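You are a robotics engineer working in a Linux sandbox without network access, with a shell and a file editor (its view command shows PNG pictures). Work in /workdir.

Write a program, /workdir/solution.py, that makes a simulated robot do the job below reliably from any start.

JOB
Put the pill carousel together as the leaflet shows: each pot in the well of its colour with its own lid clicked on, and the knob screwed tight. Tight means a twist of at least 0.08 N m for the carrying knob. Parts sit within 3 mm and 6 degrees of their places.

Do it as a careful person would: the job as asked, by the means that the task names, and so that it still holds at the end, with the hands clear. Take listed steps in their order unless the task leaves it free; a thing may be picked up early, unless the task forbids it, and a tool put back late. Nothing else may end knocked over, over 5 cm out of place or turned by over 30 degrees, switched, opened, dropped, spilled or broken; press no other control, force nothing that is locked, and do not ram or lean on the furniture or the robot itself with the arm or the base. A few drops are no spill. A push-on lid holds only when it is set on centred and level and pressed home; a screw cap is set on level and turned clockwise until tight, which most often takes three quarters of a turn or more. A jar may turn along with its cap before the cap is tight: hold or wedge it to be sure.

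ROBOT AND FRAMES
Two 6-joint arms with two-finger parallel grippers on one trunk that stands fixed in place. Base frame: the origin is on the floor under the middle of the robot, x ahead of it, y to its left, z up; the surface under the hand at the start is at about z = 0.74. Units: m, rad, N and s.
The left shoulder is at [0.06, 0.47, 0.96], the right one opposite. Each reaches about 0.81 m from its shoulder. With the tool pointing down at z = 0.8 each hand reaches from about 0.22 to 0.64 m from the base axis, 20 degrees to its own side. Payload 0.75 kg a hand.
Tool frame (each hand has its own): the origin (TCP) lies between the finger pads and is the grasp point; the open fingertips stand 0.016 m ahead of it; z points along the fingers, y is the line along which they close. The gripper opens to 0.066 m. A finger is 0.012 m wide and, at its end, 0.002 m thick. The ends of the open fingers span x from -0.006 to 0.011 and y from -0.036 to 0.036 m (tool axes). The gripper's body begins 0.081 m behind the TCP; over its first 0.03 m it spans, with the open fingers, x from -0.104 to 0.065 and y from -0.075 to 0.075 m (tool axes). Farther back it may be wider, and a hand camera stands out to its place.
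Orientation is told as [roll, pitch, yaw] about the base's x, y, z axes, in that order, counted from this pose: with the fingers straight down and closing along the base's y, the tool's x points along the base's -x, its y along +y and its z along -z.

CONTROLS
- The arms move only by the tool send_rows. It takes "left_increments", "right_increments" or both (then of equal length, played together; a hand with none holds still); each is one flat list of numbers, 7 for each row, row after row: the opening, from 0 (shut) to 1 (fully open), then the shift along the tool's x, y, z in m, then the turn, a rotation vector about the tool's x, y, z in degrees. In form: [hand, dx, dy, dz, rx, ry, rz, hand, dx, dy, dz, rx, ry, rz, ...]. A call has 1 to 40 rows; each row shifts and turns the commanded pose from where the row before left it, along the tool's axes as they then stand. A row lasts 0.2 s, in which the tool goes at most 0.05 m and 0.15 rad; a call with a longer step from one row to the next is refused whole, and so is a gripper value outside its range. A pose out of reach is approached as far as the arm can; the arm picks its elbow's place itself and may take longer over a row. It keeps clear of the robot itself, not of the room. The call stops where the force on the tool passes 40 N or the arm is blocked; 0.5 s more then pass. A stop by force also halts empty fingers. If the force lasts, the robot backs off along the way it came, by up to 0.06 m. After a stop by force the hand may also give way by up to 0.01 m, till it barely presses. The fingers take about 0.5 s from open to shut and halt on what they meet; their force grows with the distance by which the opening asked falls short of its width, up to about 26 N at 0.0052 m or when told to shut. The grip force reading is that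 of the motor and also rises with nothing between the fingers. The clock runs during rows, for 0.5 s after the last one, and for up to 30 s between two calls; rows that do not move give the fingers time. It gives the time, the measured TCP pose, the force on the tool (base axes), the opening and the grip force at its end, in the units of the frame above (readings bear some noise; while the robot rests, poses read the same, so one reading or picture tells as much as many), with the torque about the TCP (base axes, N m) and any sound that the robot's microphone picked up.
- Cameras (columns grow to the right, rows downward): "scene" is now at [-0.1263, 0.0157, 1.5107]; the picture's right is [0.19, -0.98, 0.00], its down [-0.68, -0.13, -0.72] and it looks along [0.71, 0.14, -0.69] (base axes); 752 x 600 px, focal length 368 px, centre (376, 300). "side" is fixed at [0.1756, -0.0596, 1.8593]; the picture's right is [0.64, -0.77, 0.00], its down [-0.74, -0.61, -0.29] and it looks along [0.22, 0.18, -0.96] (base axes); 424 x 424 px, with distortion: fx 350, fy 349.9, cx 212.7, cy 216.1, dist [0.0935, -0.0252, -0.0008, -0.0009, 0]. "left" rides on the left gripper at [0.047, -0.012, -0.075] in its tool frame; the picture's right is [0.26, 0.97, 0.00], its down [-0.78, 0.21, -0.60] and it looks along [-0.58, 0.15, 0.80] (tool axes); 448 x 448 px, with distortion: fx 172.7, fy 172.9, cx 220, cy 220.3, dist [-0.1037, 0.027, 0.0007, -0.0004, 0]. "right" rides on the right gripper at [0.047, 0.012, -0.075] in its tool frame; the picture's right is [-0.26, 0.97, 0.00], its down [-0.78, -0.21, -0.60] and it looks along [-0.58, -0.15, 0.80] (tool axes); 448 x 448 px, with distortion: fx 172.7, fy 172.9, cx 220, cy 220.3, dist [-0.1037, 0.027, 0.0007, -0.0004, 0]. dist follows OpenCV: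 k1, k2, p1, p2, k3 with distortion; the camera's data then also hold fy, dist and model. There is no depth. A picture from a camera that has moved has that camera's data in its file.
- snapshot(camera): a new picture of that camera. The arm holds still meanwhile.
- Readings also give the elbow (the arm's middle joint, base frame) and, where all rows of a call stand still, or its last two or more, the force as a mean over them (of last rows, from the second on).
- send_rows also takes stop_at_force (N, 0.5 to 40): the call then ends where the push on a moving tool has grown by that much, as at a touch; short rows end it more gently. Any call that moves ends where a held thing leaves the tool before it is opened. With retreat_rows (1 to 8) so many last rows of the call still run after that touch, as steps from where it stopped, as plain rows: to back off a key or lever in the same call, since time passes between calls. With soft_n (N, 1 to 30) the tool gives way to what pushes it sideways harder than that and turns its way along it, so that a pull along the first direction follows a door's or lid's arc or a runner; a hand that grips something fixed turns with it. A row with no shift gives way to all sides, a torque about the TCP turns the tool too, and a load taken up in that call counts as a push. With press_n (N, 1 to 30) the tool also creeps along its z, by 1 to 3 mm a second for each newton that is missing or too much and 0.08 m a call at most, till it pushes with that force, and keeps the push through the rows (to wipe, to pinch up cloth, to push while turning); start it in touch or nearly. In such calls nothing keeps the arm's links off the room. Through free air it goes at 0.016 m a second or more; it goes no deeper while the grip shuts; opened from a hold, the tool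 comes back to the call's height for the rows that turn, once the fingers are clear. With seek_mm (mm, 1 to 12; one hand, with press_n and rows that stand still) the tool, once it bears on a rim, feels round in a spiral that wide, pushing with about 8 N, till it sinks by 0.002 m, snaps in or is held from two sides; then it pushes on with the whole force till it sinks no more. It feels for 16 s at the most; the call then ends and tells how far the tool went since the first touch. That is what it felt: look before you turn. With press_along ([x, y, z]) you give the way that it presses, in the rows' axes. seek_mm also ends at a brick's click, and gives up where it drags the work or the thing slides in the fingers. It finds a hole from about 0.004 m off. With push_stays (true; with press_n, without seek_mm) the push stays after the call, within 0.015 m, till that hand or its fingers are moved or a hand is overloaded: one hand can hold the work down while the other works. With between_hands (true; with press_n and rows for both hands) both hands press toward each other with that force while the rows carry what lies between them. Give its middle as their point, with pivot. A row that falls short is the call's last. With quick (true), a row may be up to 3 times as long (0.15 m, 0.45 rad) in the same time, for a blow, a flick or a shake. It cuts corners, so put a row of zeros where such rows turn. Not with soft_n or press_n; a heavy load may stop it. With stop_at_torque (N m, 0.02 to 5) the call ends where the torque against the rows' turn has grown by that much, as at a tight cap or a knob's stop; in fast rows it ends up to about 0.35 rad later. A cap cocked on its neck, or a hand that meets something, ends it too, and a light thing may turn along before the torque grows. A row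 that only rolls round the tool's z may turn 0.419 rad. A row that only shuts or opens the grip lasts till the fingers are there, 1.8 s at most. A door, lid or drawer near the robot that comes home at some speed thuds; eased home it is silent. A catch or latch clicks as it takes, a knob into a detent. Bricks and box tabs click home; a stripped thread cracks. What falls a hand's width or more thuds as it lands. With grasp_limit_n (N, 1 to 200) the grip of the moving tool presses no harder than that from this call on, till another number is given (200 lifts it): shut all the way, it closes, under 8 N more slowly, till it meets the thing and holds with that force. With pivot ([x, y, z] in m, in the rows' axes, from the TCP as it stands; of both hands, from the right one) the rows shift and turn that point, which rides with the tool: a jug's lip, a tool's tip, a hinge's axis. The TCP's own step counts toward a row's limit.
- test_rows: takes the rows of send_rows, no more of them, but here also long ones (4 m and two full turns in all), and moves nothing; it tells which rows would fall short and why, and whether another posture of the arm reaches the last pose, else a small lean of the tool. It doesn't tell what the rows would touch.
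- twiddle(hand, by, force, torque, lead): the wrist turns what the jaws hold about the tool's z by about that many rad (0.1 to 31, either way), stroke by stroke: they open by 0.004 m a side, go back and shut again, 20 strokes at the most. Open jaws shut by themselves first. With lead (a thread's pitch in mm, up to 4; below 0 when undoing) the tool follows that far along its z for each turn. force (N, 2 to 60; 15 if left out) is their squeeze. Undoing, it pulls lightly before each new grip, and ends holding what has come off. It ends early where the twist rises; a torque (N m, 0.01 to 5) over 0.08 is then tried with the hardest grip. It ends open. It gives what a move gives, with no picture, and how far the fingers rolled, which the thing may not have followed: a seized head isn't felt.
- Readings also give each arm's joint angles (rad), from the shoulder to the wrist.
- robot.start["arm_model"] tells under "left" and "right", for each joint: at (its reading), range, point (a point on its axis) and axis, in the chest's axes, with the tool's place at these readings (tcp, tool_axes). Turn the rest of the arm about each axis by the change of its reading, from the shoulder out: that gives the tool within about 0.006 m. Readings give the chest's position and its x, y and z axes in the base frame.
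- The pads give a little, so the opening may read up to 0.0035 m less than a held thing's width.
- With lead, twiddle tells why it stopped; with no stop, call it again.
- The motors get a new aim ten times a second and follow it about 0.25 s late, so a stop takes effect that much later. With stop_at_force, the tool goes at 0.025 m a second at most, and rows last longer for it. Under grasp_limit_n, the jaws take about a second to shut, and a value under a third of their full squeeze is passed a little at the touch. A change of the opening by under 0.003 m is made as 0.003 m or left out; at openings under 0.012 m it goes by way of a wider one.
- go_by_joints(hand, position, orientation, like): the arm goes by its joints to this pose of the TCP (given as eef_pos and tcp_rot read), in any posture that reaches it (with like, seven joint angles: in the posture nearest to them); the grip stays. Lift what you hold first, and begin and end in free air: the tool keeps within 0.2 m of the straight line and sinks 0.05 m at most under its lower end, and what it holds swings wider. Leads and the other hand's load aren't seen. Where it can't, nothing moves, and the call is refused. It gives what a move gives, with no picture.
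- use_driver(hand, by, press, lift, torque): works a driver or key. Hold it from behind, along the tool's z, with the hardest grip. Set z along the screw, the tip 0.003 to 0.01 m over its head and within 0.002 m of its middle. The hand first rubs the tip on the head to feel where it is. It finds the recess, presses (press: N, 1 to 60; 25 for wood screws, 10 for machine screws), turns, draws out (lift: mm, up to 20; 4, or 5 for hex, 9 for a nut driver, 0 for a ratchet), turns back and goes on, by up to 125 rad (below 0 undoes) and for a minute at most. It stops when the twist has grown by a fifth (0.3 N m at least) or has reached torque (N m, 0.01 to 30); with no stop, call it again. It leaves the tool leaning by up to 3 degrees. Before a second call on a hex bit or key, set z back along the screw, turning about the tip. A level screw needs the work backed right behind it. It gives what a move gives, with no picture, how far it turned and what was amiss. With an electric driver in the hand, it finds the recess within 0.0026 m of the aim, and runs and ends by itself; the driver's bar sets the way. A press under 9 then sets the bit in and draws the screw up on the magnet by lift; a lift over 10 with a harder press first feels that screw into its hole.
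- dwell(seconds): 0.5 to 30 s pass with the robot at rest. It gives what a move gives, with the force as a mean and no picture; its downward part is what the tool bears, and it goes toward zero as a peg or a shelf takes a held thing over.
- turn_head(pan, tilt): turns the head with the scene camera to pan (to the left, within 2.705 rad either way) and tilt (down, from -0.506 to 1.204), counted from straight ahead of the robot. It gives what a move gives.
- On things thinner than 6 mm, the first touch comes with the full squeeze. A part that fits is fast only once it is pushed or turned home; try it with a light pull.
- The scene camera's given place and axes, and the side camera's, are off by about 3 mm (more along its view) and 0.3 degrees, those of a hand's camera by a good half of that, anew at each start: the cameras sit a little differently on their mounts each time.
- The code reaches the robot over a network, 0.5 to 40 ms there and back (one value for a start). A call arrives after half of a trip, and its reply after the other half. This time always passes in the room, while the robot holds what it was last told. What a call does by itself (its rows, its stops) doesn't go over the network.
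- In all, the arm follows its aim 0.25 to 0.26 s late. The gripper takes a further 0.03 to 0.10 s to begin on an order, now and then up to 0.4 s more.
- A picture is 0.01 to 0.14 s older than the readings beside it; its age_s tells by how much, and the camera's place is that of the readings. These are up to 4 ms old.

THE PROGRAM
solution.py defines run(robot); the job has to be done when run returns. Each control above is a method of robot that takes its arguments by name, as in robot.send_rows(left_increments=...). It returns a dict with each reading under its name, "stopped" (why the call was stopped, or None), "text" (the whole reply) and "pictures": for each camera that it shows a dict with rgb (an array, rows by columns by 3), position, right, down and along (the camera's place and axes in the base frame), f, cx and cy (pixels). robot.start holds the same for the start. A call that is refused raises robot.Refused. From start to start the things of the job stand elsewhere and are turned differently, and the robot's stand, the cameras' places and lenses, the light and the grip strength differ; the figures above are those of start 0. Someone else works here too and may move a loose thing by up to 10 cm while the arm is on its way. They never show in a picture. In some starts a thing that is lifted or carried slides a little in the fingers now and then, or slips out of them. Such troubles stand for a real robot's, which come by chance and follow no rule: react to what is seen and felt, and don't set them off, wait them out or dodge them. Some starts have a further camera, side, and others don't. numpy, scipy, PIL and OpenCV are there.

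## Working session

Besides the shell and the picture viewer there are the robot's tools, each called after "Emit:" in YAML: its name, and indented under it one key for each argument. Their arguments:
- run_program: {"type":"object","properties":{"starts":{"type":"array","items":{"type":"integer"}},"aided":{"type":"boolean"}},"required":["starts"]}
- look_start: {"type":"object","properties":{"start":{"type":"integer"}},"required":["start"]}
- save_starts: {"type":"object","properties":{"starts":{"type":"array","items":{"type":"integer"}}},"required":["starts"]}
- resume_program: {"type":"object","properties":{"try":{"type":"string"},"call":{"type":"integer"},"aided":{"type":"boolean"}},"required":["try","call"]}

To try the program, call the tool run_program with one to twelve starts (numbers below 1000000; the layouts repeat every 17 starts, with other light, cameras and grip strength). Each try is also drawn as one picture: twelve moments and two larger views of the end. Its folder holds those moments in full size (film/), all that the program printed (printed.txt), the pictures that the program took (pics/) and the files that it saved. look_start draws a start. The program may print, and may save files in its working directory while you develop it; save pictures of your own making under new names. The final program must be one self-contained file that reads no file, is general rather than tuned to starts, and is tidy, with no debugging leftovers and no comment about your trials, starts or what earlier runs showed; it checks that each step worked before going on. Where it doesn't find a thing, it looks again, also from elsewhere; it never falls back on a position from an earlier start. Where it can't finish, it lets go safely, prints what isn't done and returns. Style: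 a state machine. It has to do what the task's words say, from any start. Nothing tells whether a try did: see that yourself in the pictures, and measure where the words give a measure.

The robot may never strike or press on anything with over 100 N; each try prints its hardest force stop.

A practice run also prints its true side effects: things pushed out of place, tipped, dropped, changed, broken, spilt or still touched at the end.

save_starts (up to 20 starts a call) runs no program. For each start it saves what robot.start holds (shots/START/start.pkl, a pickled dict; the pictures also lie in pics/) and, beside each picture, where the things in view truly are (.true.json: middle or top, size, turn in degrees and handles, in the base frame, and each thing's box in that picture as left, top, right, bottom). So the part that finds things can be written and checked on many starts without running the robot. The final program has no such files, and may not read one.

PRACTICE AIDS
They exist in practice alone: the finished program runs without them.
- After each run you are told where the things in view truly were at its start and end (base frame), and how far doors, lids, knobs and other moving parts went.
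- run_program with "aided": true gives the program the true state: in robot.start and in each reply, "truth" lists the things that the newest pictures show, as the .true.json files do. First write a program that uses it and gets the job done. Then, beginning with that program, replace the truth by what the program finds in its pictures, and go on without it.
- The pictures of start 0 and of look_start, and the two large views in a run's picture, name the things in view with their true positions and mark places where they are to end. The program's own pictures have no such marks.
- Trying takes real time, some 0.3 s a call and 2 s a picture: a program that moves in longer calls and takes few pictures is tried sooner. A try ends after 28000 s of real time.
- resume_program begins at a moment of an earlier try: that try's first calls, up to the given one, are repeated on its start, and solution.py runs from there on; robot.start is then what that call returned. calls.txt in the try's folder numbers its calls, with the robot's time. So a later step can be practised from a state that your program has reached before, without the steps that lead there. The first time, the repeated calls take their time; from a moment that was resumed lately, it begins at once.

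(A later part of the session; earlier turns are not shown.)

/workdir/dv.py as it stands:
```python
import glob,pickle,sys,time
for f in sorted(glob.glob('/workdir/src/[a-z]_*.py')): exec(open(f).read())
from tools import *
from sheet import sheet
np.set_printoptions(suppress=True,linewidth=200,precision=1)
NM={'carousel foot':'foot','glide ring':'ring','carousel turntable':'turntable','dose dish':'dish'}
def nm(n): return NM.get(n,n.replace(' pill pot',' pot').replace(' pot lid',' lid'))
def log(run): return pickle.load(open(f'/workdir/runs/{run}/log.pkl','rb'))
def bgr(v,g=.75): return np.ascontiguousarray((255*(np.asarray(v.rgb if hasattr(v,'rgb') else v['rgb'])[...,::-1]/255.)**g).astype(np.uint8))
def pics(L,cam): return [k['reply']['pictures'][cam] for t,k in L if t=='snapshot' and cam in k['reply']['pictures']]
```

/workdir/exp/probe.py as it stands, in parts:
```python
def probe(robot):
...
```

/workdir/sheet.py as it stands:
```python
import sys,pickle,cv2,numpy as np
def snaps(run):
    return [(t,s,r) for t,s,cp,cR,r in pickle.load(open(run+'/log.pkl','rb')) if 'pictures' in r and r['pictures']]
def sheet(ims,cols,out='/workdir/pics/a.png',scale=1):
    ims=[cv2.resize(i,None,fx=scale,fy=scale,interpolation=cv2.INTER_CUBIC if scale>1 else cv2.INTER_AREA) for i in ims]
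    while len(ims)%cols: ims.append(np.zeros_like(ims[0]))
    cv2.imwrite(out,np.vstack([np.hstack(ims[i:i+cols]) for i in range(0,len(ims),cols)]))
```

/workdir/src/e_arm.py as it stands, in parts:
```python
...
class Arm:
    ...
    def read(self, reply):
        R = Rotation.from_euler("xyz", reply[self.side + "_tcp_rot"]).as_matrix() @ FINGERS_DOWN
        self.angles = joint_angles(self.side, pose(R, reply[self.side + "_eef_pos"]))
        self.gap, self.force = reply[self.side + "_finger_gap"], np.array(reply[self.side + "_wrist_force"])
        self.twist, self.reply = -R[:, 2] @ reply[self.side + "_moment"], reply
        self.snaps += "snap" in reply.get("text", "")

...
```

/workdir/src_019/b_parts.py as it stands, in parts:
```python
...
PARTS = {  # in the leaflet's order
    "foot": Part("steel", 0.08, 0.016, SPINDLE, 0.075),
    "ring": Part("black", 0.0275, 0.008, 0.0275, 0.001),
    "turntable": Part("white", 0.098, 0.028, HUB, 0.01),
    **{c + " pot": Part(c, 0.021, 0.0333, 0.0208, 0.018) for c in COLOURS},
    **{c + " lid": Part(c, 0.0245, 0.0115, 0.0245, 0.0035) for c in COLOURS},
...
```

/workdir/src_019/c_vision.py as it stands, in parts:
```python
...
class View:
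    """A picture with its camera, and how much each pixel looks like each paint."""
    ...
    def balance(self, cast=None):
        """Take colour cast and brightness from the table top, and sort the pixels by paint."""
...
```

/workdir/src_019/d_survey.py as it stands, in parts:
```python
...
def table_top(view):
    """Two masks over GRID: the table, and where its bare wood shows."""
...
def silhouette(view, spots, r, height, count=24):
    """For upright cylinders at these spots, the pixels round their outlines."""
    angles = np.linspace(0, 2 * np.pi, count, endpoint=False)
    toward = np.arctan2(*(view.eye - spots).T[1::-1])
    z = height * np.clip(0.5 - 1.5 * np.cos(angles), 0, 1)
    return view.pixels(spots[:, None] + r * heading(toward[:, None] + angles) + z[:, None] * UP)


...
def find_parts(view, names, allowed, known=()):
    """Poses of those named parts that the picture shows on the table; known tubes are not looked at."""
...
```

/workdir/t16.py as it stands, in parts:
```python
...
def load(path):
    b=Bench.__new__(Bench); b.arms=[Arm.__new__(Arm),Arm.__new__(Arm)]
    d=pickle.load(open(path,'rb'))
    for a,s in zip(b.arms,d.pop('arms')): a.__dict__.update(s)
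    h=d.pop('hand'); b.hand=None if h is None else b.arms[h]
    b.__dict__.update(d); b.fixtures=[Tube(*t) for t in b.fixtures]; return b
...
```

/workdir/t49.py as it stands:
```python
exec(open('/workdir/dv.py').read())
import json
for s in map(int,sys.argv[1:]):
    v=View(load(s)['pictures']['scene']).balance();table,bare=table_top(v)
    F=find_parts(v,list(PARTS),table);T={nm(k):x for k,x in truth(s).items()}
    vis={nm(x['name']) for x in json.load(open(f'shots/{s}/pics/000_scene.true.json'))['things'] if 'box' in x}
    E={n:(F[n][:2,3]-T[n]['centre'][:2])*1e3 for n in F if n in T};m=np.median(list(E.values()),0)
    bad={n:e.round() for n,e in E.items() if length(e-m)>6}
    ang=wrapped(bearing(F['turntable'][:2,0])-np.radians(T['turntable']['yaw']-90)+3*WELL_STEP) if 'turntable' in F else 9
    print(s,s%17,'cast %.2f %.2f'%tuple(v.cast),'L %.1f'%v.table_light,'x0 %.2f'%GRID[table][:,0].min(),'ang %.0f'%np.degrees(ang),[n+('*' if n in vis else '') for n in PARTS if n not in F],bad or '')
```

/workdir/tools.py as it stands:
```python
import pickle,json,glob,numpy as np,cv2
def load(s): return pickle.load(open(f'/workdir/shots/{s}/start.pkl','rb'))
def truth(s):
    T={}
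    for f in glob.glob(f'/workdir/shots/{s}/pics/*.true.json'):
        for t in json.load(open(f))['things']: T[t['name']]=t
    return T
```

```bash
cd /workdir
cat > t50.py <<'E'
exec(open('/workdir/dv.py').read())
out=[]
for s in map(int,sys.argv[1:]):
    v=View(load(s)['pictures']['scene']).balance();table,bare=table_top(v)
    F=find_parts(v,list(PARTS),table);im=bgr(v,.8)
    for n,T in F.items():
        px=silhouette(v,T[None,:3,3],PARTS[n].r+.004,PARTS[n].height)[0]
        cv2.polylines(im,[np.int32(px.round())],True,(0,0,255) if n=='long column' else (255,255,255),1)
    out.append(im[150:520])
cv2.imwrite('/tmp/a.png',np.vstack([np.hstack(out[i:i+2]) for i in range(0,len(out),2)]))
E
python3 t50.py 2010 2027 2044 2002; grep -h "missing\|=== search\|long column" runs/019_start55/dev.txt runs/019_start72/dev.txt runs/018_start38/dev.txt | cut -c1-140 | head -50
```

```text
[514.9] === pick long column
[529.1] locate long column q 0.96 [-0.61 -0.31  0.16  0.9   3.01  0.  ] z 0.7402
[534.7] in hand long column q 0.78 [-0.78 -1.12 -0.4 ] slid q 0.79 [-0.74 -1.03 -0.31  0.    0.01  3.29] T[0.231, 0.079, 0.781]/0/-39.0
[534.7] === fit long column
[541.4] in hand long column q 0.89 [ 0. -0.  0.] slid q 0.89 [ 0.07 -0.04 -0.   -0.01  0.   -7.91] T[0.434, 0.043, 0.908]/1/47.0
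[544.4] === lower long column
[547.1] === release long column
[550.8] === check long column
[550.8] === plan long column
[550.8] STATE 345 long column
[582.1] === pick long column
[596.5] locate long column q 0.97 [ 0.18 -0.46 -0.13  0.2   3.04 -0.  ] z 0.7399
[601.2] in hand long column q 0.84 [-0.32 -0.46  0.25] slid q 0.84 [-0.33 -0.46  0.23  0.    0.    7.53] T[0.234, 0.075, 0.778]/0/-40.0
[601.2] === fit long column
[608.0] in hand long column q 0.88 [-0. -0. -0.] slid q 0.85 [ 0.12 -0.32 -0.35 -0.    0.    0.24] T[0.436, 0.044, 0.907]/1/48.0
[612.1] === lower long column
[614.8] === release long column
[618.5] === check long column
[618.5] === plan long column
[618.5] STATE 373 long column
[607.0] === pick long column
[621.4] locate long column q 0.98 [ 1.03 -2.36  0.74 -0.24  1.54 -0.  ] z 0.7407
[626.1] in hand long column q 0.94 [-0.66 -0.67 -0.31] slid q 0.92 [-0.64 -0.67 -0.31  0.    0.01  8.74] T[0.231, 0.077, 0.779]/0/-39.0
[626.1] === fit long column
[632.8] in hand long column q 0.92 [0. 0. 0.] slid q 0.94 [-0.24  0.49  0.38 -0.    0.    1.59] T[0.425, 0.065, 0.906]/1/48.0
[653.0] === lower long column
[654.3] === release long column
[657.9] === check long column
[657.9] === plan long column
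[657.9] STATE 404 long column
```

View /tmp/a.png

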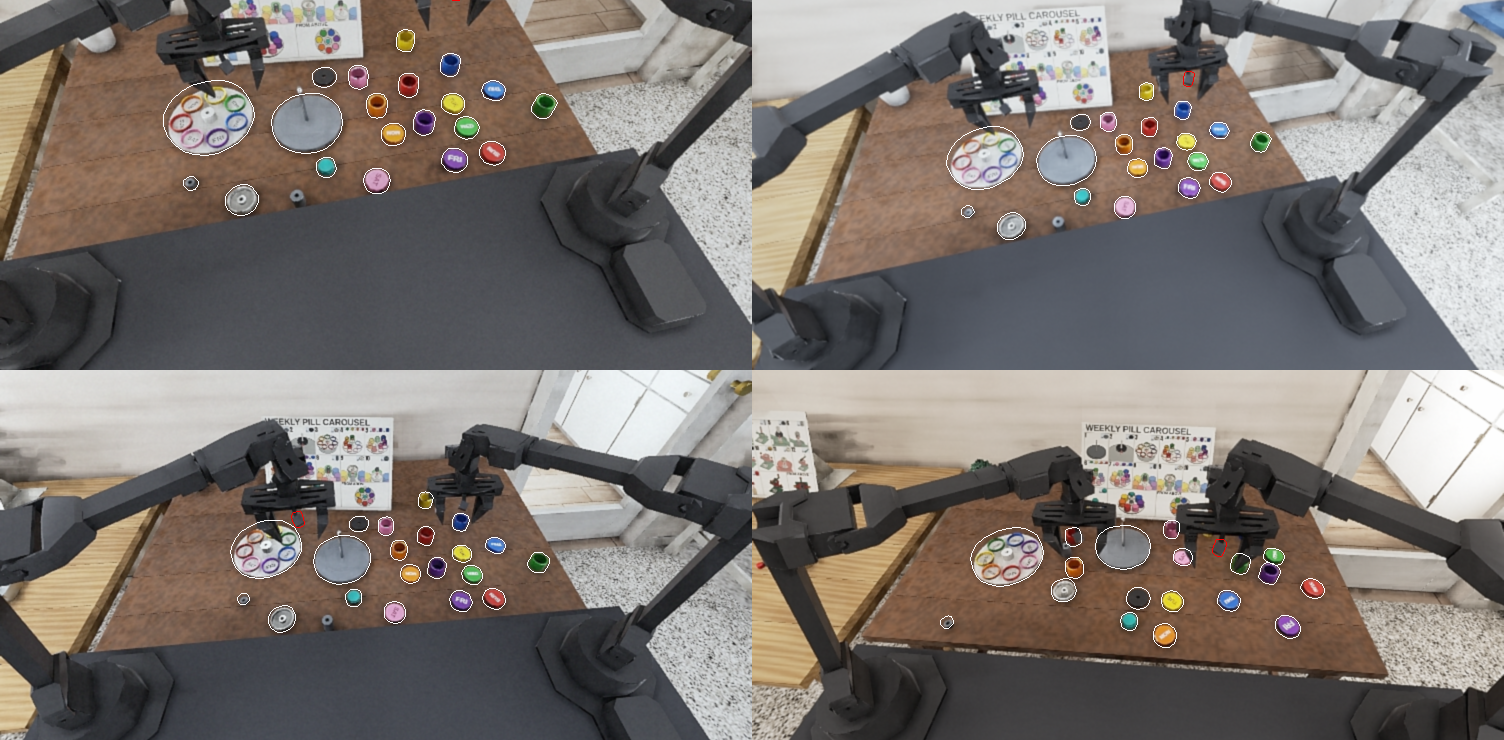

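```bash
cd /workdir && ls && wc -l src/* && cat src/j_job.py
```

```text
__pycache__
build.sh
cache
dv.py
ed.py
ex2.py
ex3.py
exlib.py
exp
heads.pkl
kin.py
layouts.pkl
layouts_old.pkl
m1.py
m10.py
m11.py
m12.py
m13.py
m14.py
m15.py
m16.py
m17.py
m18.py
m19.py
m2.py
m20.py
m21.py
m3.py
m4.py
m5.py
m6.py
m7.py
m8.py
m9.py
pics
poses.pkl
rp.py
runs
sheet.py
shots
solution.py
src
src_015
src_017
src_018
src_019
start0
t10.py
t11.py
t12.py
t13.py
t14.py
t15.py
t16.py
t17.py
t18.py
t19.py
t2.py
t20.py
t21.py
t22.py
t23.py
t24.py
t25.py
t26.py
t27.py
t28.py
t29.py
t3.py
t30.py
t31.py
t32.py
t33.py
t34.py
t35.py
t36.py
t37.py
t4.py
t40.py
t41.py
t42.py
t43.py
t44.py
t45.py
t46.py
t47.py
t48.py
t49.py
t5.py
t50.py
t6.py
t7.py
t8.py
t9.py
t_survey.py
tools.py
   97 src/a_base.py
   64 src/b_parts.py
  227 src/c_vision.py
  126 src/d_survey.py
   61 src/dev.py
  205 src/e_arm.py
   65 src/f_calib.py
   72 src/g_room.py
  211 src/h_bench.py
  404 src/i_hands.py
  281 src/j_job.py
  126 src/vis0.py
 1939 total
# ---------------------------------------------------------------- the job, as a state machine

UNSEEN = ("ring", "long column", "short column")  # grey on grey once they are on: checked by touch and by the knob's height


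class Job:
    """Each state is a method that does one step and returns the next state."""

    def __init__(self, robot):
        self.bench, self.troubles = Bench(robot), (Setback, robot.Refused)
        self.measured, self.tidied_for = False, np.zeros(3)
        self.name = self.stance = self.site = self.turning = self.errand = None
        self.unfastened = None  # a lid or the knob that is at its place, but not yet fast
        self.retaken = False
        self.steps, self.setbacks, self.tries, self.shifted = 0, 0, 0, []  # since a part was last fitted

    def run(self):
        state = self.start
        while state:
            self.steps += 1
            if self.steps > 70 or self.setbacks > 8:
                state = self.stop
            try:
                say("===", state.__name__, self.name)
                state = state()
            except self.troubles as why:
                print("Setback:", why)
                say("!! Setback", why)
                self.setbacks += 1
                state = None if self.setbacks > 12 else self.plan if isinstance(why, Moved) else self.recover
        self.report()

    def to_do(self):
        return [name for name in PARTS if name not in self.bench.fitted]

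    # -- finding out

    def start(self):
        for arm in self.bench.arms:
            arm.regain()
        return self.survey

    def survey(self):
        bench = self.bench
        head = bench.survey()
        if not self.measured:
            bench.measure_arms(head)
            self.measured = True
            return self.survey
        return self.search if bench.missing() else self.plan

    def search(self):
        """Look from close by for what the head does not see."""
        bench = self.bench
        say("missing", bench.missing())
        if self.errand == self.fit and self.name in bench.missing() and self.name not in UNSEEN and self.at_its_place():
            self.count_in()
        bench.search_by_hand()
        if {"foot", *self.to_do()[:1]} & set(bench.missing()):
            bench.mirages = []
            raise Setback("not found: " + ", ".join(bench.missing()))
        return self.plan

    def at_its_place(self):
        return self.bench.seated(self.bench.look_over(self.bench.hand, self.name), self.name)

    def strike_off(self):
        self.bench.fitted.remove(self.name)
        self.unfastened = None

    # -- deciding

    def plan(self):
        bench, to_do = self.bench, self.to_do()
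        dump_state(bench, self.name)
        if self.unfastened:
            return self.retake
        if not to_do:
            return self.stop
        self.site, blocking = bench.foot_place()
        if bench.held:
            return self.park_part
        if to_do[0] not in bench.at:
            return self.survey
        if blocking:
            return self.shift(blocking)
        if length(self.site - bench.centre) > 0:
            return self.drag_foot
        if length(self.site - self.tidied_for) > 0.025:
            cramped = [name for name in to_do if name in bench.at and name not in STACK[:3] and name not in self.shifted
                       and not bench.handy(name, bench.at[name][:3, 3], self.site) and bench.to_shift(name, self.site)]
            if cramped:
                return self.shift(cramped)
            self.tidied_for = self.site
        self.site, self.name = None, to_do[0]
        self.stance = bench.direct(self.name)
        if not self.stance:
            return self.shift([self.name])
        self.turning = self.name not in STACK and bench.wanted_turn(self.stance.arm, self.name, self.stance.lean)
        self.errand = self.fit
        if self.name in ("ring", "turntable") and bench.measured_by is not self.stance.arm:
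            return self.measure_foot
        return self.dial if self.turning else self.pick

    def shift(self, names):
        """Plan to park one of these parts elsewhere, or else what lies next to it."""
        bench = self.bench
        away = {name: length(T[:3, 3] - bench.at[names[0]][:3, 3]) - PARTS[name].r for name, T in bench.at.items()}
        neighbours = [name for name in sorted(away, key=away.get) if away[name] < 0.12 and name not in ("foot", *names, *self.shifted)]
        for self.name in names + neighbours:
            self.stance = bench.to_shift(self.name, self.site)
            if self.stance:
                self.errand = self.park_part
                return self.pick
        bench.shunned = []
        bench.at.pop(names[0])
        raise Setback(f"the {names[0]} is out of reach")

    # -- doing

    def drag_foot(self):
        stance = self.bench.to_drag(self.site)
        if not stance:
            raise Setback("the foot is out of reach")
        self.bench.drag_foot(stance, self.site)
        return self.plan

    def measure_foot(self):
        """The ring and the turntable, once picked up, hide the spindle from the hand's camera."""
        self.bench.look_over(self.stance.arm, self.name)
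        return self.plan

    def dial(self):
        self.bench.dial(*self.bench.to_dial(self.turning))
        return self.plan

    def pick(self):
        self.tries = 0
        say("stance", self.stance.arm.side, "lean %.1f cost %.1f" % (self.stance.lean, self.stance.cost))
        self.bench.pick(self.stance, self.name)
        return self.errand

    def park_part(self):
        bench = self.bench
        place = (bench.to_park(bench.hand, bench.held, bench.lean, self.site)
                 or bench.to_park(bench.hand, bench.held, bench.lean, anywhere=True))
        if not place:
            raise Setback(f"there is no room to set the {bench.held} down")
        bench.set_down(place[0], place[1].yaw)
        self.shifted.append(self.name)
        return self.survey if self.errand == self.fit else self.plan

    def fit(self):
        bench = self.bench
        bench.glance()
        self.retaken = False
        if self.name in STACK:
            bench.thread_on()
            return self.start_screwing if self.name == "knob" else self.lower
        bench.set_in_well()
        return self.click if self.name.endswith("lid") else self.turn_on

    def count_in(self):
        """Note that the part in question is at its place."""
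        bench = self.bench
        if self.name not in bench.fitted:
            bench.fitted.append(self.name)
        if self.name == "knob" or self.name.endswith("lid") and not bench.hand.snaps:
            self.unfastened = self.name

    def lower(self):
        self.count_in()
        self.bench.slide_down()
        return self.release

    def click(self):
        """A lid that does not click is first left to settle on its pot, and next time set on anew."""
        if self.bench.press_lid():
            return self.turn_on
        if self.retaken:
            raise Setback(f"the {self.name} did not click on")
        self.count_in()
        return self.release

    def start_screwing(self):
        bench = self.bench
        bench.hand.trim[1] = (bench.hand.trim[0] + bench.hand.trim[2]) / 2
        bench.knob = bench.base()
        tight = bench.turn_knob()
        say("first stroke", (bench.base() - bench.knob) * 1e3)
        if bench.base()[2] > bench.knob[2] + 0.0025 and not self.retaken:
            raise Setback("the knob has come off the spindle")
        self.count_in()
        bench.held = None
        return self.tightened if tight else self.screw

    def screw(self):
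        self.bench.regrip_knob()
        return self.tightened if self.bench.turn_knob() else self.screw

    def tightened(self):
        bench = self.bench
        if bench.knob[2] - bench.centre[2] > seat("knob")[2] + 0.0045:
            raise Setback("the knob is stuck above its place")
        self.unfastened = None
        return self.release

    def turn_on(self):
        """While the hand is still at the turntable, bring the next well round."""
        bench = self.bench
        self.count_in()
        bench.held, following = None, self.to_do()[0]
        stance = following not in STACK and following in bench.at and bench.direct(following)
        angle = stance and bench.wanted_turn(stance.arm, following, stance.lean)
        if angle and bench.to_swing(bench.hand, PARTS[self.name], seat(self.name), bench.lean, angle):
            bench.swing(angle)
        return self.release

    def release(self):
        bench, part = self.bench, PARTS[self.name]
        if self.name in STACK:
            bench.let_go(wide(part), bench.centre[2] + SPINDLE_TIP + 0.015 - bench.base()[2])
        else:
            bench.let_go(narrow(part), 0.045)
        return self.check

    def check(self):
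        bench = self.bench
        view = bench.hand.look()
        bench.locate(view, "foot")
        if self.name not in UNSEEN and not bench.seated(view, self.name) and not self.at_its_place():
            self.strike_off()
            raise Setback(f"the {self.name} is not at its place")
        if not self.unfastened:
            self.steps, self.setbacks, self.shifted, bench.shunned = 0, 0, [], []
        return self.plan

    # -- when something has gone wrong

    def recover(self):
        bench = self.bench
        if bench.held and bench.held.endswith("lid") and bench.hand.snaps:
            self.count_in()
        if bench.held and bench.held not in bench.fitted and bench.grips(PARTS[bench.held]):
            self.tries += 1
            return self.errand if self.tries < 3 else self.plan
        if bench.hand:
            bench.let_go(max(bench.hand.opening, bench.hand.gap + 0.008), 0.03)
        return self.start

    def retake(self):
        """Grip the unfastened lid or knob where it sits."""
        bench, self.name = self.bench, self.unfastened
        if not self.at_its_place():
            self.strike_off()
            raise Setback(f"the {self.name} is not at its place")
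        stance = bench.to_retake(self.name)
        if not stance:
            bench.shunned = []
            raise Setback(f"the {self.name} is out of reach")
        self.strike_off()
        self.errand, self.tries, self.retaken = self.fit, 0, True
        bench.retake(stance, self.name)
        return self.start_screwing if self.name == "knob" else self.click

    def stop(self):
        bench = self.bench
        if bench.held and bench.held not in bench.fitted and self.setbacks < 11:
            self.park_part()
        elif bench.hand and bench.hand.opening == 0:
            bench.let_go(bench.hand.gap + 0.008, 0.03)
        for arm in bench.arms:
            bench.park(arm)

    def report(self):
        undone = [f"fastening the {self.unfastened}"] * bool(self.unfastened) + self.to_do()
        print("Not done: " + ", ".join(undone) if undone else "The carousel is put together.")


def run(robot):
    Job(robot).run()
```

```bash
cd /workdir && cat src/i_hands.py
```

```text
# ---------------------------------------------------------------- what a hand can do

ROLL = 2.75  # how far the wrist rolls either way
TIGHT = 0.25  # N m: the twist asked for, with a margin for the wrist's own friction
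PROBES = 1e-3 * np.array([(0, 0), (-1.5, 0), (-0.5, 2.2), (-0.5, -2.2), (1.5, 0), (-3.5, 0), (-1, 4), (-1, -4)])
PARK = (0.24, -0.5, 1.03)
SURVEY_POSES = ((0.54, 0.35, 0.92, 0.45, 0), (0.44, 0.5, 0.92, 0.1, 0.8), (0.42, 0.7, 0.92, 0, -0.7),
                (0.56, 0.85, 0.93, 0.35, -0.4), (0.52, 1.05, 0.93, 0, 0.3))
SEARCH_POSES = ((0.56, 0.2, 0.95, 0.4), (0.6, 0.55, 0.95, 0.45), (0.6, 0.85, 0.95, 0.45), (0.42, 0.95, 0.95, 0.1),
                (0.32, 0.45, 0.95, 0.1), (0.32, -0.2, 0.95, 0.1))


class Bench(Layout):
    """One hand works at a time, while the other is parked."""

    def __init__(self, robot):
        super().__init__([Arm(robot, side) for side in SHOULDER])
        self.robot, self.hand = robot, None
        self.held = self.in_hand = self.lean = self.knob = self.gaze = self.measured_by = None
        self.head_error, self.mirages = np.eye(4), []

    # -- getting about

    def cross(self, arm, goal):
        """Up, across as low as is safe, and down."""
        obstacles, points, start = self.obstacles(), hand_points(max(arm.gap, arm.opening)), arm.T
        if self.held and arm is self.hand:
            rim = PARTS[self.held].r * heading(np.arange(0, 2 * np.pi, 0.008 / PARTS[self.held].r))
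            points = np.vstack([points, apply(self.in_hand, np.vstack([rim, rim * 0.7, rim * 0.35]))])
        for z in np.arange(min(start[2, 3], goal[2, 3]), 1.1, 0.01):
            A, B = raised(arm, start, z), raised(arm, goal, z)
            a, b = joint_angles(arm.side, A), joint_angles(arm.side, B)
            way = (arm_points(arm.side, q, points) for q in np.linspace(a, b, 3 + int(abs(b - a).max() / 0.03)))
            if all(p[:, 2].min() > TABLE + 0.044 and clearance(p, obstacles) > 0.014 for p in way):
                break
        arm.follow(arm.line(start, A, 0.025) + arm.arc(A, B) + arm.line(B, goal, 0.025))

    def park(self, arm):
        T = around(arm.side, *PARK)
        if length(arm.T[:3, 3] - T[:3, 3]) > 0.05:
            self.cross(arm, T)

    def travel(self, arm, goal):
        for other in self.arms:
            if other is not arm:
                self.park(other)
        self.hand = arm
        self.cross(arm, goal)

    # -- looking

    def head_view(self, pan=0.0, tilt=0.9):
        if self.gaze != (pan, tilt):
            self.robot.turn_head(pan=pan, tilt=tilt)
            self.gaze = pan, tilt
        view = View(self.robot.snapshot(camera="scene")["pictures"]["scene"])
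        view.T = self.head_error @ view.T
        return view.balance()

    def missing(self):
        return [name for name in PARTS if name not in self.at and name not in self.fitted[1:] and name != self.held]

    def search(self, view, within=np.inf):
        """Add the missing parts that a picture shows."""
        allowed = self.table & view.sees(GRID) & (length(GRID - view.eye) < within)
        for spot in self.mirages:
            allowed &= length(GRID - spot) > 0.015
        self.at.update(find_parts(view, self.missing(), allowed, self.tubes()))

    def find_carousel(self, view, others=(), **leeways):
        """Match the carousel to a picture; if that goes badly, try the turntable at other angles."""
        fits = []
        for angle in sorted(np.arange(-7, 7) * WELL_STEP / 2, key=abs) if "turntable" in self.fitted else [0]:
            fits.append(fit(view, swung(self.at["foot"], self.centre, angle), self.carousel(), others,
                            spin=0.1 if "turntable" in self.fitted else 1e-4, **leeways))
            if fits[-1].quality > 0.6:
                break
        return max(fits, key=lambda found: found.quality)

    def from_afar(self, view):
        found = self.find_carousel(view, slide=0.02, rise=1e-5, search=50)
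        say("carousel from the head %.2f" % found.quality, difference(self.at["foot"], found.T) * 1e3)
        return found

    def survey(self):
        """Find the carousel and all loose parts anew, from the head."""
        for arm in self.arms:
            self.park(arm)
        view, before, self.measured_by = self.head_view(), self.at, None
        if len(self.fitted) > 1:
            found = self.from_afar(view)
            self.at = {"foot": found.T if found.quality > 0.45 else before["foot"]}
        else:
            self.at = {}
        if self.table is None:
            table, bare = table_top(view)
            self.table, self.at = table, find_parts(view, list(PARTS), table)
            self.fixtures = fixtures(table, bare, self.tubes())
        self.search(view)
        for name, T in before.items():  # a hand's measure is better than the head's, and the head does not see everywhere
            if name not in self.at or name not in self.fitted and length(self.at[name][:3, 3] - T[:3, 3]) < 0.01:
                self.at[name] = T
            say("  new place", name, difference(T, self.at[name]) * 1e3) if self.at[name] is not T else None
        for pan, tilt in ((0.3, 1.0), (-0.3, 0.8)):
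            if self.missing():
                self.search(self.head_view(pan, tilt))
        return view

    def glance(self):
        """Make sure from the head that nobody has moved the carousel."""
        found = self.from_afar(self.head_view())
        if found.quality > 0.55 and length(found.T[:3, 3] - self.centre) > 0.02:
            self.at["foot"] = found.T
            raise Moved("the foot has moved")

    def search_by_hand(self):
        """Look over the table with the hands' cameras for what the head cannot see."""
        for arm, where in itertools.product(self.arms, SEARCH_POSES):
            if self.missing():
                self.travel(arm, around(arm.side, *where))
                self.search(arm.look(), within=0.35)

    def measure_arms(self, head):
        shots, given = [], head.T
        for arm in self.arms:
            for where in SURVEY_POSES:
                self.travel(arm, around(arm.side, *where))
                shots.append((arm, arm.angles, arm.look()))
            views = [view for owner, _, view in shots if owner is arm]
            arm.cast = np.median([view.cast for view in views], 0)
            place_hand_camera(arm, views)
        calibrate(head, shots, self.at)
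        self.head_error = head.T @ inverse(given) @ self.head_error

    def bodies(self, but):
        """Everything else that may hide a part, as poses with tubes."""
        near = [(T, self.carousel() if name == "foot" else shape(name)) for name, T in self.at.items()
                if name != but and length(T[:3, 3] - self.hand.T[:3, 3]) < 0.25]
        return near + ([(self.hand.T @ self.in_hand, shape(self.held))] if self.held not in (None, but) else [])

    def locate(self, view, name):
        """Correct a part's place from a hand's picture."""
        leeways = dict(tilt=0.003, slide=0.02, rise=0.002 if PARTS[name].r > 0.015 else 0.0005, search=24)
        if name == "foot":
            found, self.measured_by = self.find_carousel(view, self.bodies(name), **leeways), self.hand
        else:
            guess = shifted(self.at[name], (TABLE - self.at[name][2, 3]) * UP)
            found = fit(view, guess, shape(name), self.bodies(name), spin=0.1 if name == "turntable" else 1e-4, **leeways)
        note("locate", name=name, guess=self.at[name], T=found.T, fitted=list(self.fitted), cam=view.T, others=[(T, [tuple(t) for t in ts]) for T, ts in self.bodies(name)], side=self.hand.side, gap=self.hand.gap)
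        say("locate", name, "q %.2f" % found.quality, difference(self.at[name], found.T) * 1e3, "z %.4f" % found.T[2, 3])
        if found.quality < 0.45 or abs(found.T[2, 3] - TABLE) > 0.006:
            if name != "foot":
                self.mirages = self.mirages[-2:] + [self.at.pop(name)[:3, 3]]
            raise Setback(f"the {name} is not where it was")
        self.at[name] = pose(about_z(bearing(found.T[:2, 0])), np.r_[found.T[:2, 3], max(found.T[2, 3], TABLE - 0.0018)])
        if name == "foot" and not self.held and "turntable" not in self.fitted:
            tip = fit(view, pose(p=found.T[:3, 3]), [THREAD], slide=0.004, rise=1e-4, search=6)
            say("tip q %.2f" % tip.quality, (tip.T[:3, 3] - found.T[:3, 3]) @ about_z(bearing(self.centre - SHOULDER[self.hand.side])) * 1e3)
            if tip.quality > 0.55 and length(tip.T[:3, 3] - found.T[:3, 3]) < 0.005:
                self.hand.askew = tip.T[:3, 3] - found.T[:3, 3]

    def check_hold(self, view, first=False):
        """Measure how the held part sits in the fingers, and whether it has slid down in them."""
        arm, tubes = self.hand, shape(self.held)
        T = arm.T @ self.in_hand
        kept = fit(view, T, tubes, spin=0.05, slide=0.002 if first else 1e-5, rise=0.001 if first else 1e-5, search=6 * first)
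        slid = max((fit(view, shifted(T, -drop * UP), tubes, spin=0.05, slide=0.001, rise=0.005) for drop in (0.003, 0.008)),
                   key=lambda found: found.quality)
        note("hold", name=self.held, guess=T, T=kept.T, cam=view.T, tool=arm.T, side=arm.side, gap=arm.gap, first=first)
        say("in hand", self.held, "q %.2f" % kept.quality, difference(T, kept.T)[:3] * 1e3, "slid q %.2f" % slid.quality, difference(T, slid.T) * 1e3, truth_of(self.held))
        doubt = -0.05 if length(kept.T[:3, 3] - T[:3, 3]) > 0.0035 else 0.2
        if slid.quality > max(0.55, kept.quality + doubt):
            say("!! SLID")
            self.in_hand = inverse(arm.T) @ slid.T
        elif first and kept.quality > 0.45:
            self.in_hand = inverse(arm.T) @ kept.T

    def seated(self, view, name):
        """Whether the picture shows a part at its place on the carousel."""
        T, rest = self.at["foot"] @ pose(p=seat(name)), [(self.at["foot"], self.carousel(but=name))]
        found = fit(view, T, shape(name, loose=False), rest, tilt=0.02, slide=0.002, rise=0.003, search=6)
        say("seated", name, "q %.2f" % found.quality, difference(T, found.T) * 1e3, truth_of(name), truth_of("turntable"))
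        return found.quality > 0.5 and length(found.T[:3, 3] - T[:3, 3]) < 0.011

    def look_over(self, arm, name):
        """Take an empty hand over a part's place on the carousel, and measure the carousel from there."""
        spot = apply(self.at["foot"], seat(name) * (1, 1, 0) + (SPINDLE_TIP + 0.015) * UP)
        arm.opening = OPEN
        self.travel(arm, raised(arm, hold(PARTS[name], spot, bearing(spot - SHOULDER[arm.side]), 0.2), 0))
        view = arm.look()
        self.locate(view, "foot")
        return view

    # -- taking and leaving

    def grips(self, part):
        return -0.005 < self.hand.gap - 2 * part.grip_r < 0.003

    def close_on(self, stance, name, part, offset=(0, 0, 0), gap=None):
        """Grip a loose part, or a part of the carousel at an offset from the foot."""
        arm, rise = stance.arm, part.height - part.grip_z
        T = hold(part, apply(self.at[name], offset), stance.yaw, stance.lean)
        arm.opening = gap or wide(part)
        self.travel(arm, raised(arm, T, T[2, 3] + rise + 0.028))
        self.locate(arm.look(), name)
        T, planned = hold(part, apply(self.at[name], offset), stance.yaw, stance.lean), T
        if length(T[:3, 3] - planned[:3, 3]) > 0.012:
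            raise Moved(f"the {name} has moved")
        above = raised(arm, T, T[2, 3] + rise + 0.004)
        self.shunned.append(T)
        if arm.opening < 2 * part.grip_r + 0.014:
            arm.move(above)
            arm.settle(above, 0.0015)
            arm.move(T, 0.012)
        else:
            arm.follow(arm.line(arm.T, above, 0.015) + arm.line(above, T, 0.012))
        arm.settle(T, 0.0015)
        say("grasp miss", difference(arm.T, T) * 1e3)
        if length(arm.T[:3, 3] - T[:3, 3]) > 0.006:
            raise Setback(f"something keeps the hand from the {name}")
        arm.grip(0)
        if not self.grips(part):
            raise Setback(f"the fingers did not close on the {name}")
        self.shunned.pop()
        arm.snaps = 0

    def pick(self, stance, name):
        arm = stance.arm
        self.close_on(stance, name, PARTS[name])
        self.held, self.in_hand, self.lean = name, inverse(arm.T) @ self.at.pop(name), stance.lean
        self.in_hand[1, 3] = 0
        arm.move(raised(arm, arm.T, arm.T[2, 3] + 0.02))
        self.check_hold(arm.look(), first=True)

    def retake(self, stance, name):
        """Grip a lid or the knob that sits on the carousel, a little above its place."""
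        arm, part, offset = stance.arm, PARTS[name], seat(name) + (0.004 if name == "knob" else 0.002) * UP
        self.close_on(stance, "foot", part, offset, wide(part) if name == "knob" else narrow(part) + 0.002)
        self.held, self.in_hand, self.lean = name, inverse(arm.T) @ self.at["foot"] @ pose(p=offset), stance.lean

    def tool_for(self, spot, yaw):
        """The tool's pose that has the held part upright with its base at spot."""
        T = pose(p=spot) @ inverse(self.in_hand)
        return swung(T, spot, yaw - bearing(T[:2, 1]) + np.pi / 2)

    def base(self):
        """Where the held part's base is."""
        return (self.hand.T @ self.in_hand)[:3, 3]

    def let_go(self, gap, rise):
        self.hand.grip(gap)
        self.held = None
        self.hand.move(raised(self.hand, self.hand.T, self.hand.T[2, 3] + rise), 0.02)

    def set_down(self, spot, yaw):
        arm, name, T = self.hand, self.held, self.tool_for(spot, yaw)
        self.travel(arm, raised(arm, T, T[2, 3] + 0.02))
        self.check_hold(arm.look())
        arm.move(self.tool_for(spot + 0.0005 * UP, yaw), 0.012, free=False)
        self.at[name] = pose(about_z(bearing((arm.T @ self.in_hand)[:2, 0])), np.r_[self.base()[:2], TABLE])
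        self.let_go(wide(PARTS[name]), PARTS[name].height + 0.02)

    # -- the carousel

    def drag_foot(self, stance, spot):
        """The foot is too heavy to lift: pull it along by its spindle."""
        arm, way, spindle = stance.arm, spot - self.centre, self.spindle()
        self.close_on(stance, "foot", spindle, gap=0.04)
        self.drags += 1
        turned = bearing(spot - SHOULDER[arm.side]) - bearing(self.centre - SHOULDER[arm.side])
        arm.move(hold(spindle, spot, stance.yaw + turned, stance.lean), 0.008, push=5 * UP + 1.5 * way / length(way))
        arm.regain()
        self.at["foot"] = pose(about_z(turned) @ self.at["foot"][:3, :3], np.r_[apply(arm.T, (PAD, 0, TIP))[:2], TABLE])
        self.let_go(0.04, SPINDLE_TIP - spindle.grip_z + 0.02)
        self.locate(arm.look(), "foot")

    def swing(self, angle):
        """Take the turntable round by what the hand grips on it."""
        arm, shares = self.hand, eased(2 + int(abs(angle) / 0.09))
        arm.follow([joint_angles(arm.side, swung(arm.T, self.centre, share * angle)) for share in shares], free=False)
        self.at["foot"] = swung(self.at["foot"], self.centre, angle)

    def dial(self, stance, part, offset, angle):
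        self.close_on(stance, "foot", part, offset, narrow(part) + 0.002)
        self.swing(angle)
        self.let_go(narrow(part), 0.045)
        self.locate(stance.arm.look(), "foot")

    def sink(self, spot, yaw, depth):
        """From a little above spot go down past it by depth. How far below it the held part gets."""
        arm, T = self.hand, self.tool_for(spot - 0.0009 * heading(yaw), yaw)  # a sinking hand strays forward a little
        above = shifted(T, 0.004 * UP)
        arm.move(above, 0.012)
        arm.settle(above, 0.0007, height=0.0018)
        say("hover", (self.base() - spot) @ about_z(yaw) * 1e3)
        if length(arm.T[:3, 3] - above[:3, 3]) > 0.006:
            raise Setback(f"the {self.held} did not get to its place")
        arm.move(shifted(T, -depth * UP), 0.005, free=False)
        say("down", (self.base() - spot) @ about_z(yaw) * 1e3, arm.force)
        return spot[2] - self.base()[2]

    def thread_on(self):
        """Put the held part's hole over the spindle's tip; while it does not sink, try again a little aside."""
        arm = self.hand
        stance = self.to_fit(arm, self.held, self.lean)
        yaw = stance.yaw if stance else bearing(self.centre - SHOULDER[arm.side])
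        lever = 0.7 if "turntable" in self.fitted else 1  # the lids, which the picture then goes by, are nearer the tip
        depth, enough = (0.008, 0.0015) if self.held == "knob" else (0.0095, 0.003)
        for aside in PROBES @ about_z(yaw).T[:2]:
            self.travel(arm, self.tool_for(self.centre + (SPINDLE_TIP + 0.015) * UP, yaw))
            view = arm.look()
            self.check_hold(view)
            if self.held != "turntable":
                self.locate(view, "foot")
            tip = self.centre + SPINDLE_TIP * UP + lever * arm.askew
            if self.sink(tip + aside, yaw, depth) > enough:
                arm.askew = arm.askew + aside.any() * (self.base() - tip) * (1, 1, 0)
                return
        raise Setback(f"the {self.held} did not go on the spindle")

    def slide_down(self):
        """Lower a threaded-on part as far as the spindle leaves room for the hand."""
        arm, name, obstacles = self.hand, self.held, posts(placed(self.carousel(), self.at["foot"]))
        T, left = arm.T, self.base()[2] - self.centre[2] - seat(name)[2]
        while left > 0.001 and arm.reaches(shifted(T, -0.002 * UP)) and clearance(apply(T, BODY), obstacles) > 0.004:
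            T, left = shifted(T, -0.002 * UP), left - 0.002
        arm.move(T, 0.012, free=False)
        say("released above seat", self.base()[2] - self.centre[2] - seat(name)[2], difference(arm.T, T) * 1e3, arm.force)
        if name == "turntable":
            self.at["foot"] = pose(about_z(bearing((arm.T @ self.in_hand)[:2, 0])), self.centre)

    def set_in_well(self):
        """Put the held pot into its well, or the held lid over its pot's rim."""
        arm, name = self.hand, self.held
        spot = apply(self.at["foot"], seat(name))
        self.travel(arm, self.tool_for(spot + 0.042 * UP, bearing(self.centre - spot)))
        view = arm.look()
        self.check_hold(view)
        self.locate(view, "foot")
        spot = apply(self.at["foot"], seat(name))
        if not arm.reaches(self.tool_for(spot + 0.012 * UP, bearing(self.centre - spot))):
            raise Moved(f"the place for the {name} has turned away")
        if self.sink(spot + 0.008 * UP, bearing(self.centre - spot), 0.009) < 0.004:
            arm.seek()
            say("sought", (self.base() - spot) * 1e3, truth_of(self.held), truth_of("foot"))
        if self.base()[2] > spot[2] + 0.004:
            raise Setback(f"the {name} did not go in")

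    def press_lid(self):
        """Press the gripped lid ever harder. True once it has been heard to click."""
        for force in (11, 14, 18):
            if not self.hand.snaps:
                say("pressing", self.base() * 1e3)
                self.hand.press(force)
                say("pressed", force, self.hand.snaps, self.base() * 1e3, self.hand.force, self.hand.gap)
        self.hand.regain()
        return self.hand.snaps > 0

    def over_knob(self, xy):
        """The joint angles that have the fingers round the knob, with the hand's axis at xy."""
        yaw = bearing(self.centre - SHOULDER[self.hand.side])
        return joint_angles(self.hand.side, hold(PARTS["knob"], np.r_[xy[:2], self.knob[2] - 0.001], yaw, 0))

    def turn_knob(self):
        """Turn the knob clockwise as far as the wrist goes, warily when it is nearly home. True once it is tight.

        Bearing down on it makes its thread take, and holds the foot against the twist."""
        arm, resists = self.hand, False
        q = self.over_knob(arm.T[:3, 3])
        for _ in range(30):
            if not self.grips(PARTS["knob"]) or arm.angles[5] > ROLL + (0.1 if resists else -0.1):
                break
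            start, free = arm.angles[5], 2 * np.pi * (self.knob[2] - self.centre[2] - seat("knob")[2] - 0.0025) / PITCH
            try:
                if resists:
                    arm.roll(q, arm.aim[5] + 0.04, 0.03, weight=7)
                    if arm.twist > TIGHT:
                        say("tight", arm.twist, (self.knob - self.centre) * 1e3)
                        arm.regain()
                        return True
                else:
                    arm.roll(q, min(ROLL, start + max(free, 0.6)), 0.2 if free > 0.6 else 0.08, weight=4, stop_at_torque=0.2)
                resists = arm.twist > TIGHT / 2
            except Stopped:
                resists = True
            self.knob = self.knob - PITCH * (arm.angles[5] - start) / (2 * np.pi) * UP
            say("rolled %.2f" % arm.angles[5], "%.2f" % arm.twist, arm.gap, "free %.1f" % free, arm.force, truth_of("foot"))
        return False

    def regrip_knob(self):
        """Roll the open hand back, centre it on the knob by a picture, and grip again."""
        arm, q = self.hand, self.over_knob(self.hand.T[:3, 3])
        arm.grip(wide(PARTS["knob"]))
        arm.roll(q, -ROLL, 0.4)
        arm.trim[1, :5] += 0.5 * (q - arm.q)[:5]
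        found = fit(arm.look(), pose(p=self.knob), shape("knob"), rise=0.002, search=14)
        say("knob q %.2f" % found.quality, (found.T[:3, 3] - self.centre) * 1e3, truth_of("turntable"))
        off = found.T[:3, 3] - self.centre - seat("knob")
        if found.quality < 0.45 or length(off[:2]) > 0.011 or off[2] < -0.004:
            raise Setback("the knob is not seen on the spindle")
        self.knob = found.T[:3, 3]
        self.at["foot"] = pose(self.at["foot"][:3, :3], np.r_[self.knob[:2], self.centre[2]])
        arm.settle(tool_pose(arm.side, np.r_[self.over_knob(self.knob)[:5], arm.q[5]]), 0.001, height=0.0025)
        arm.grip(0)
```

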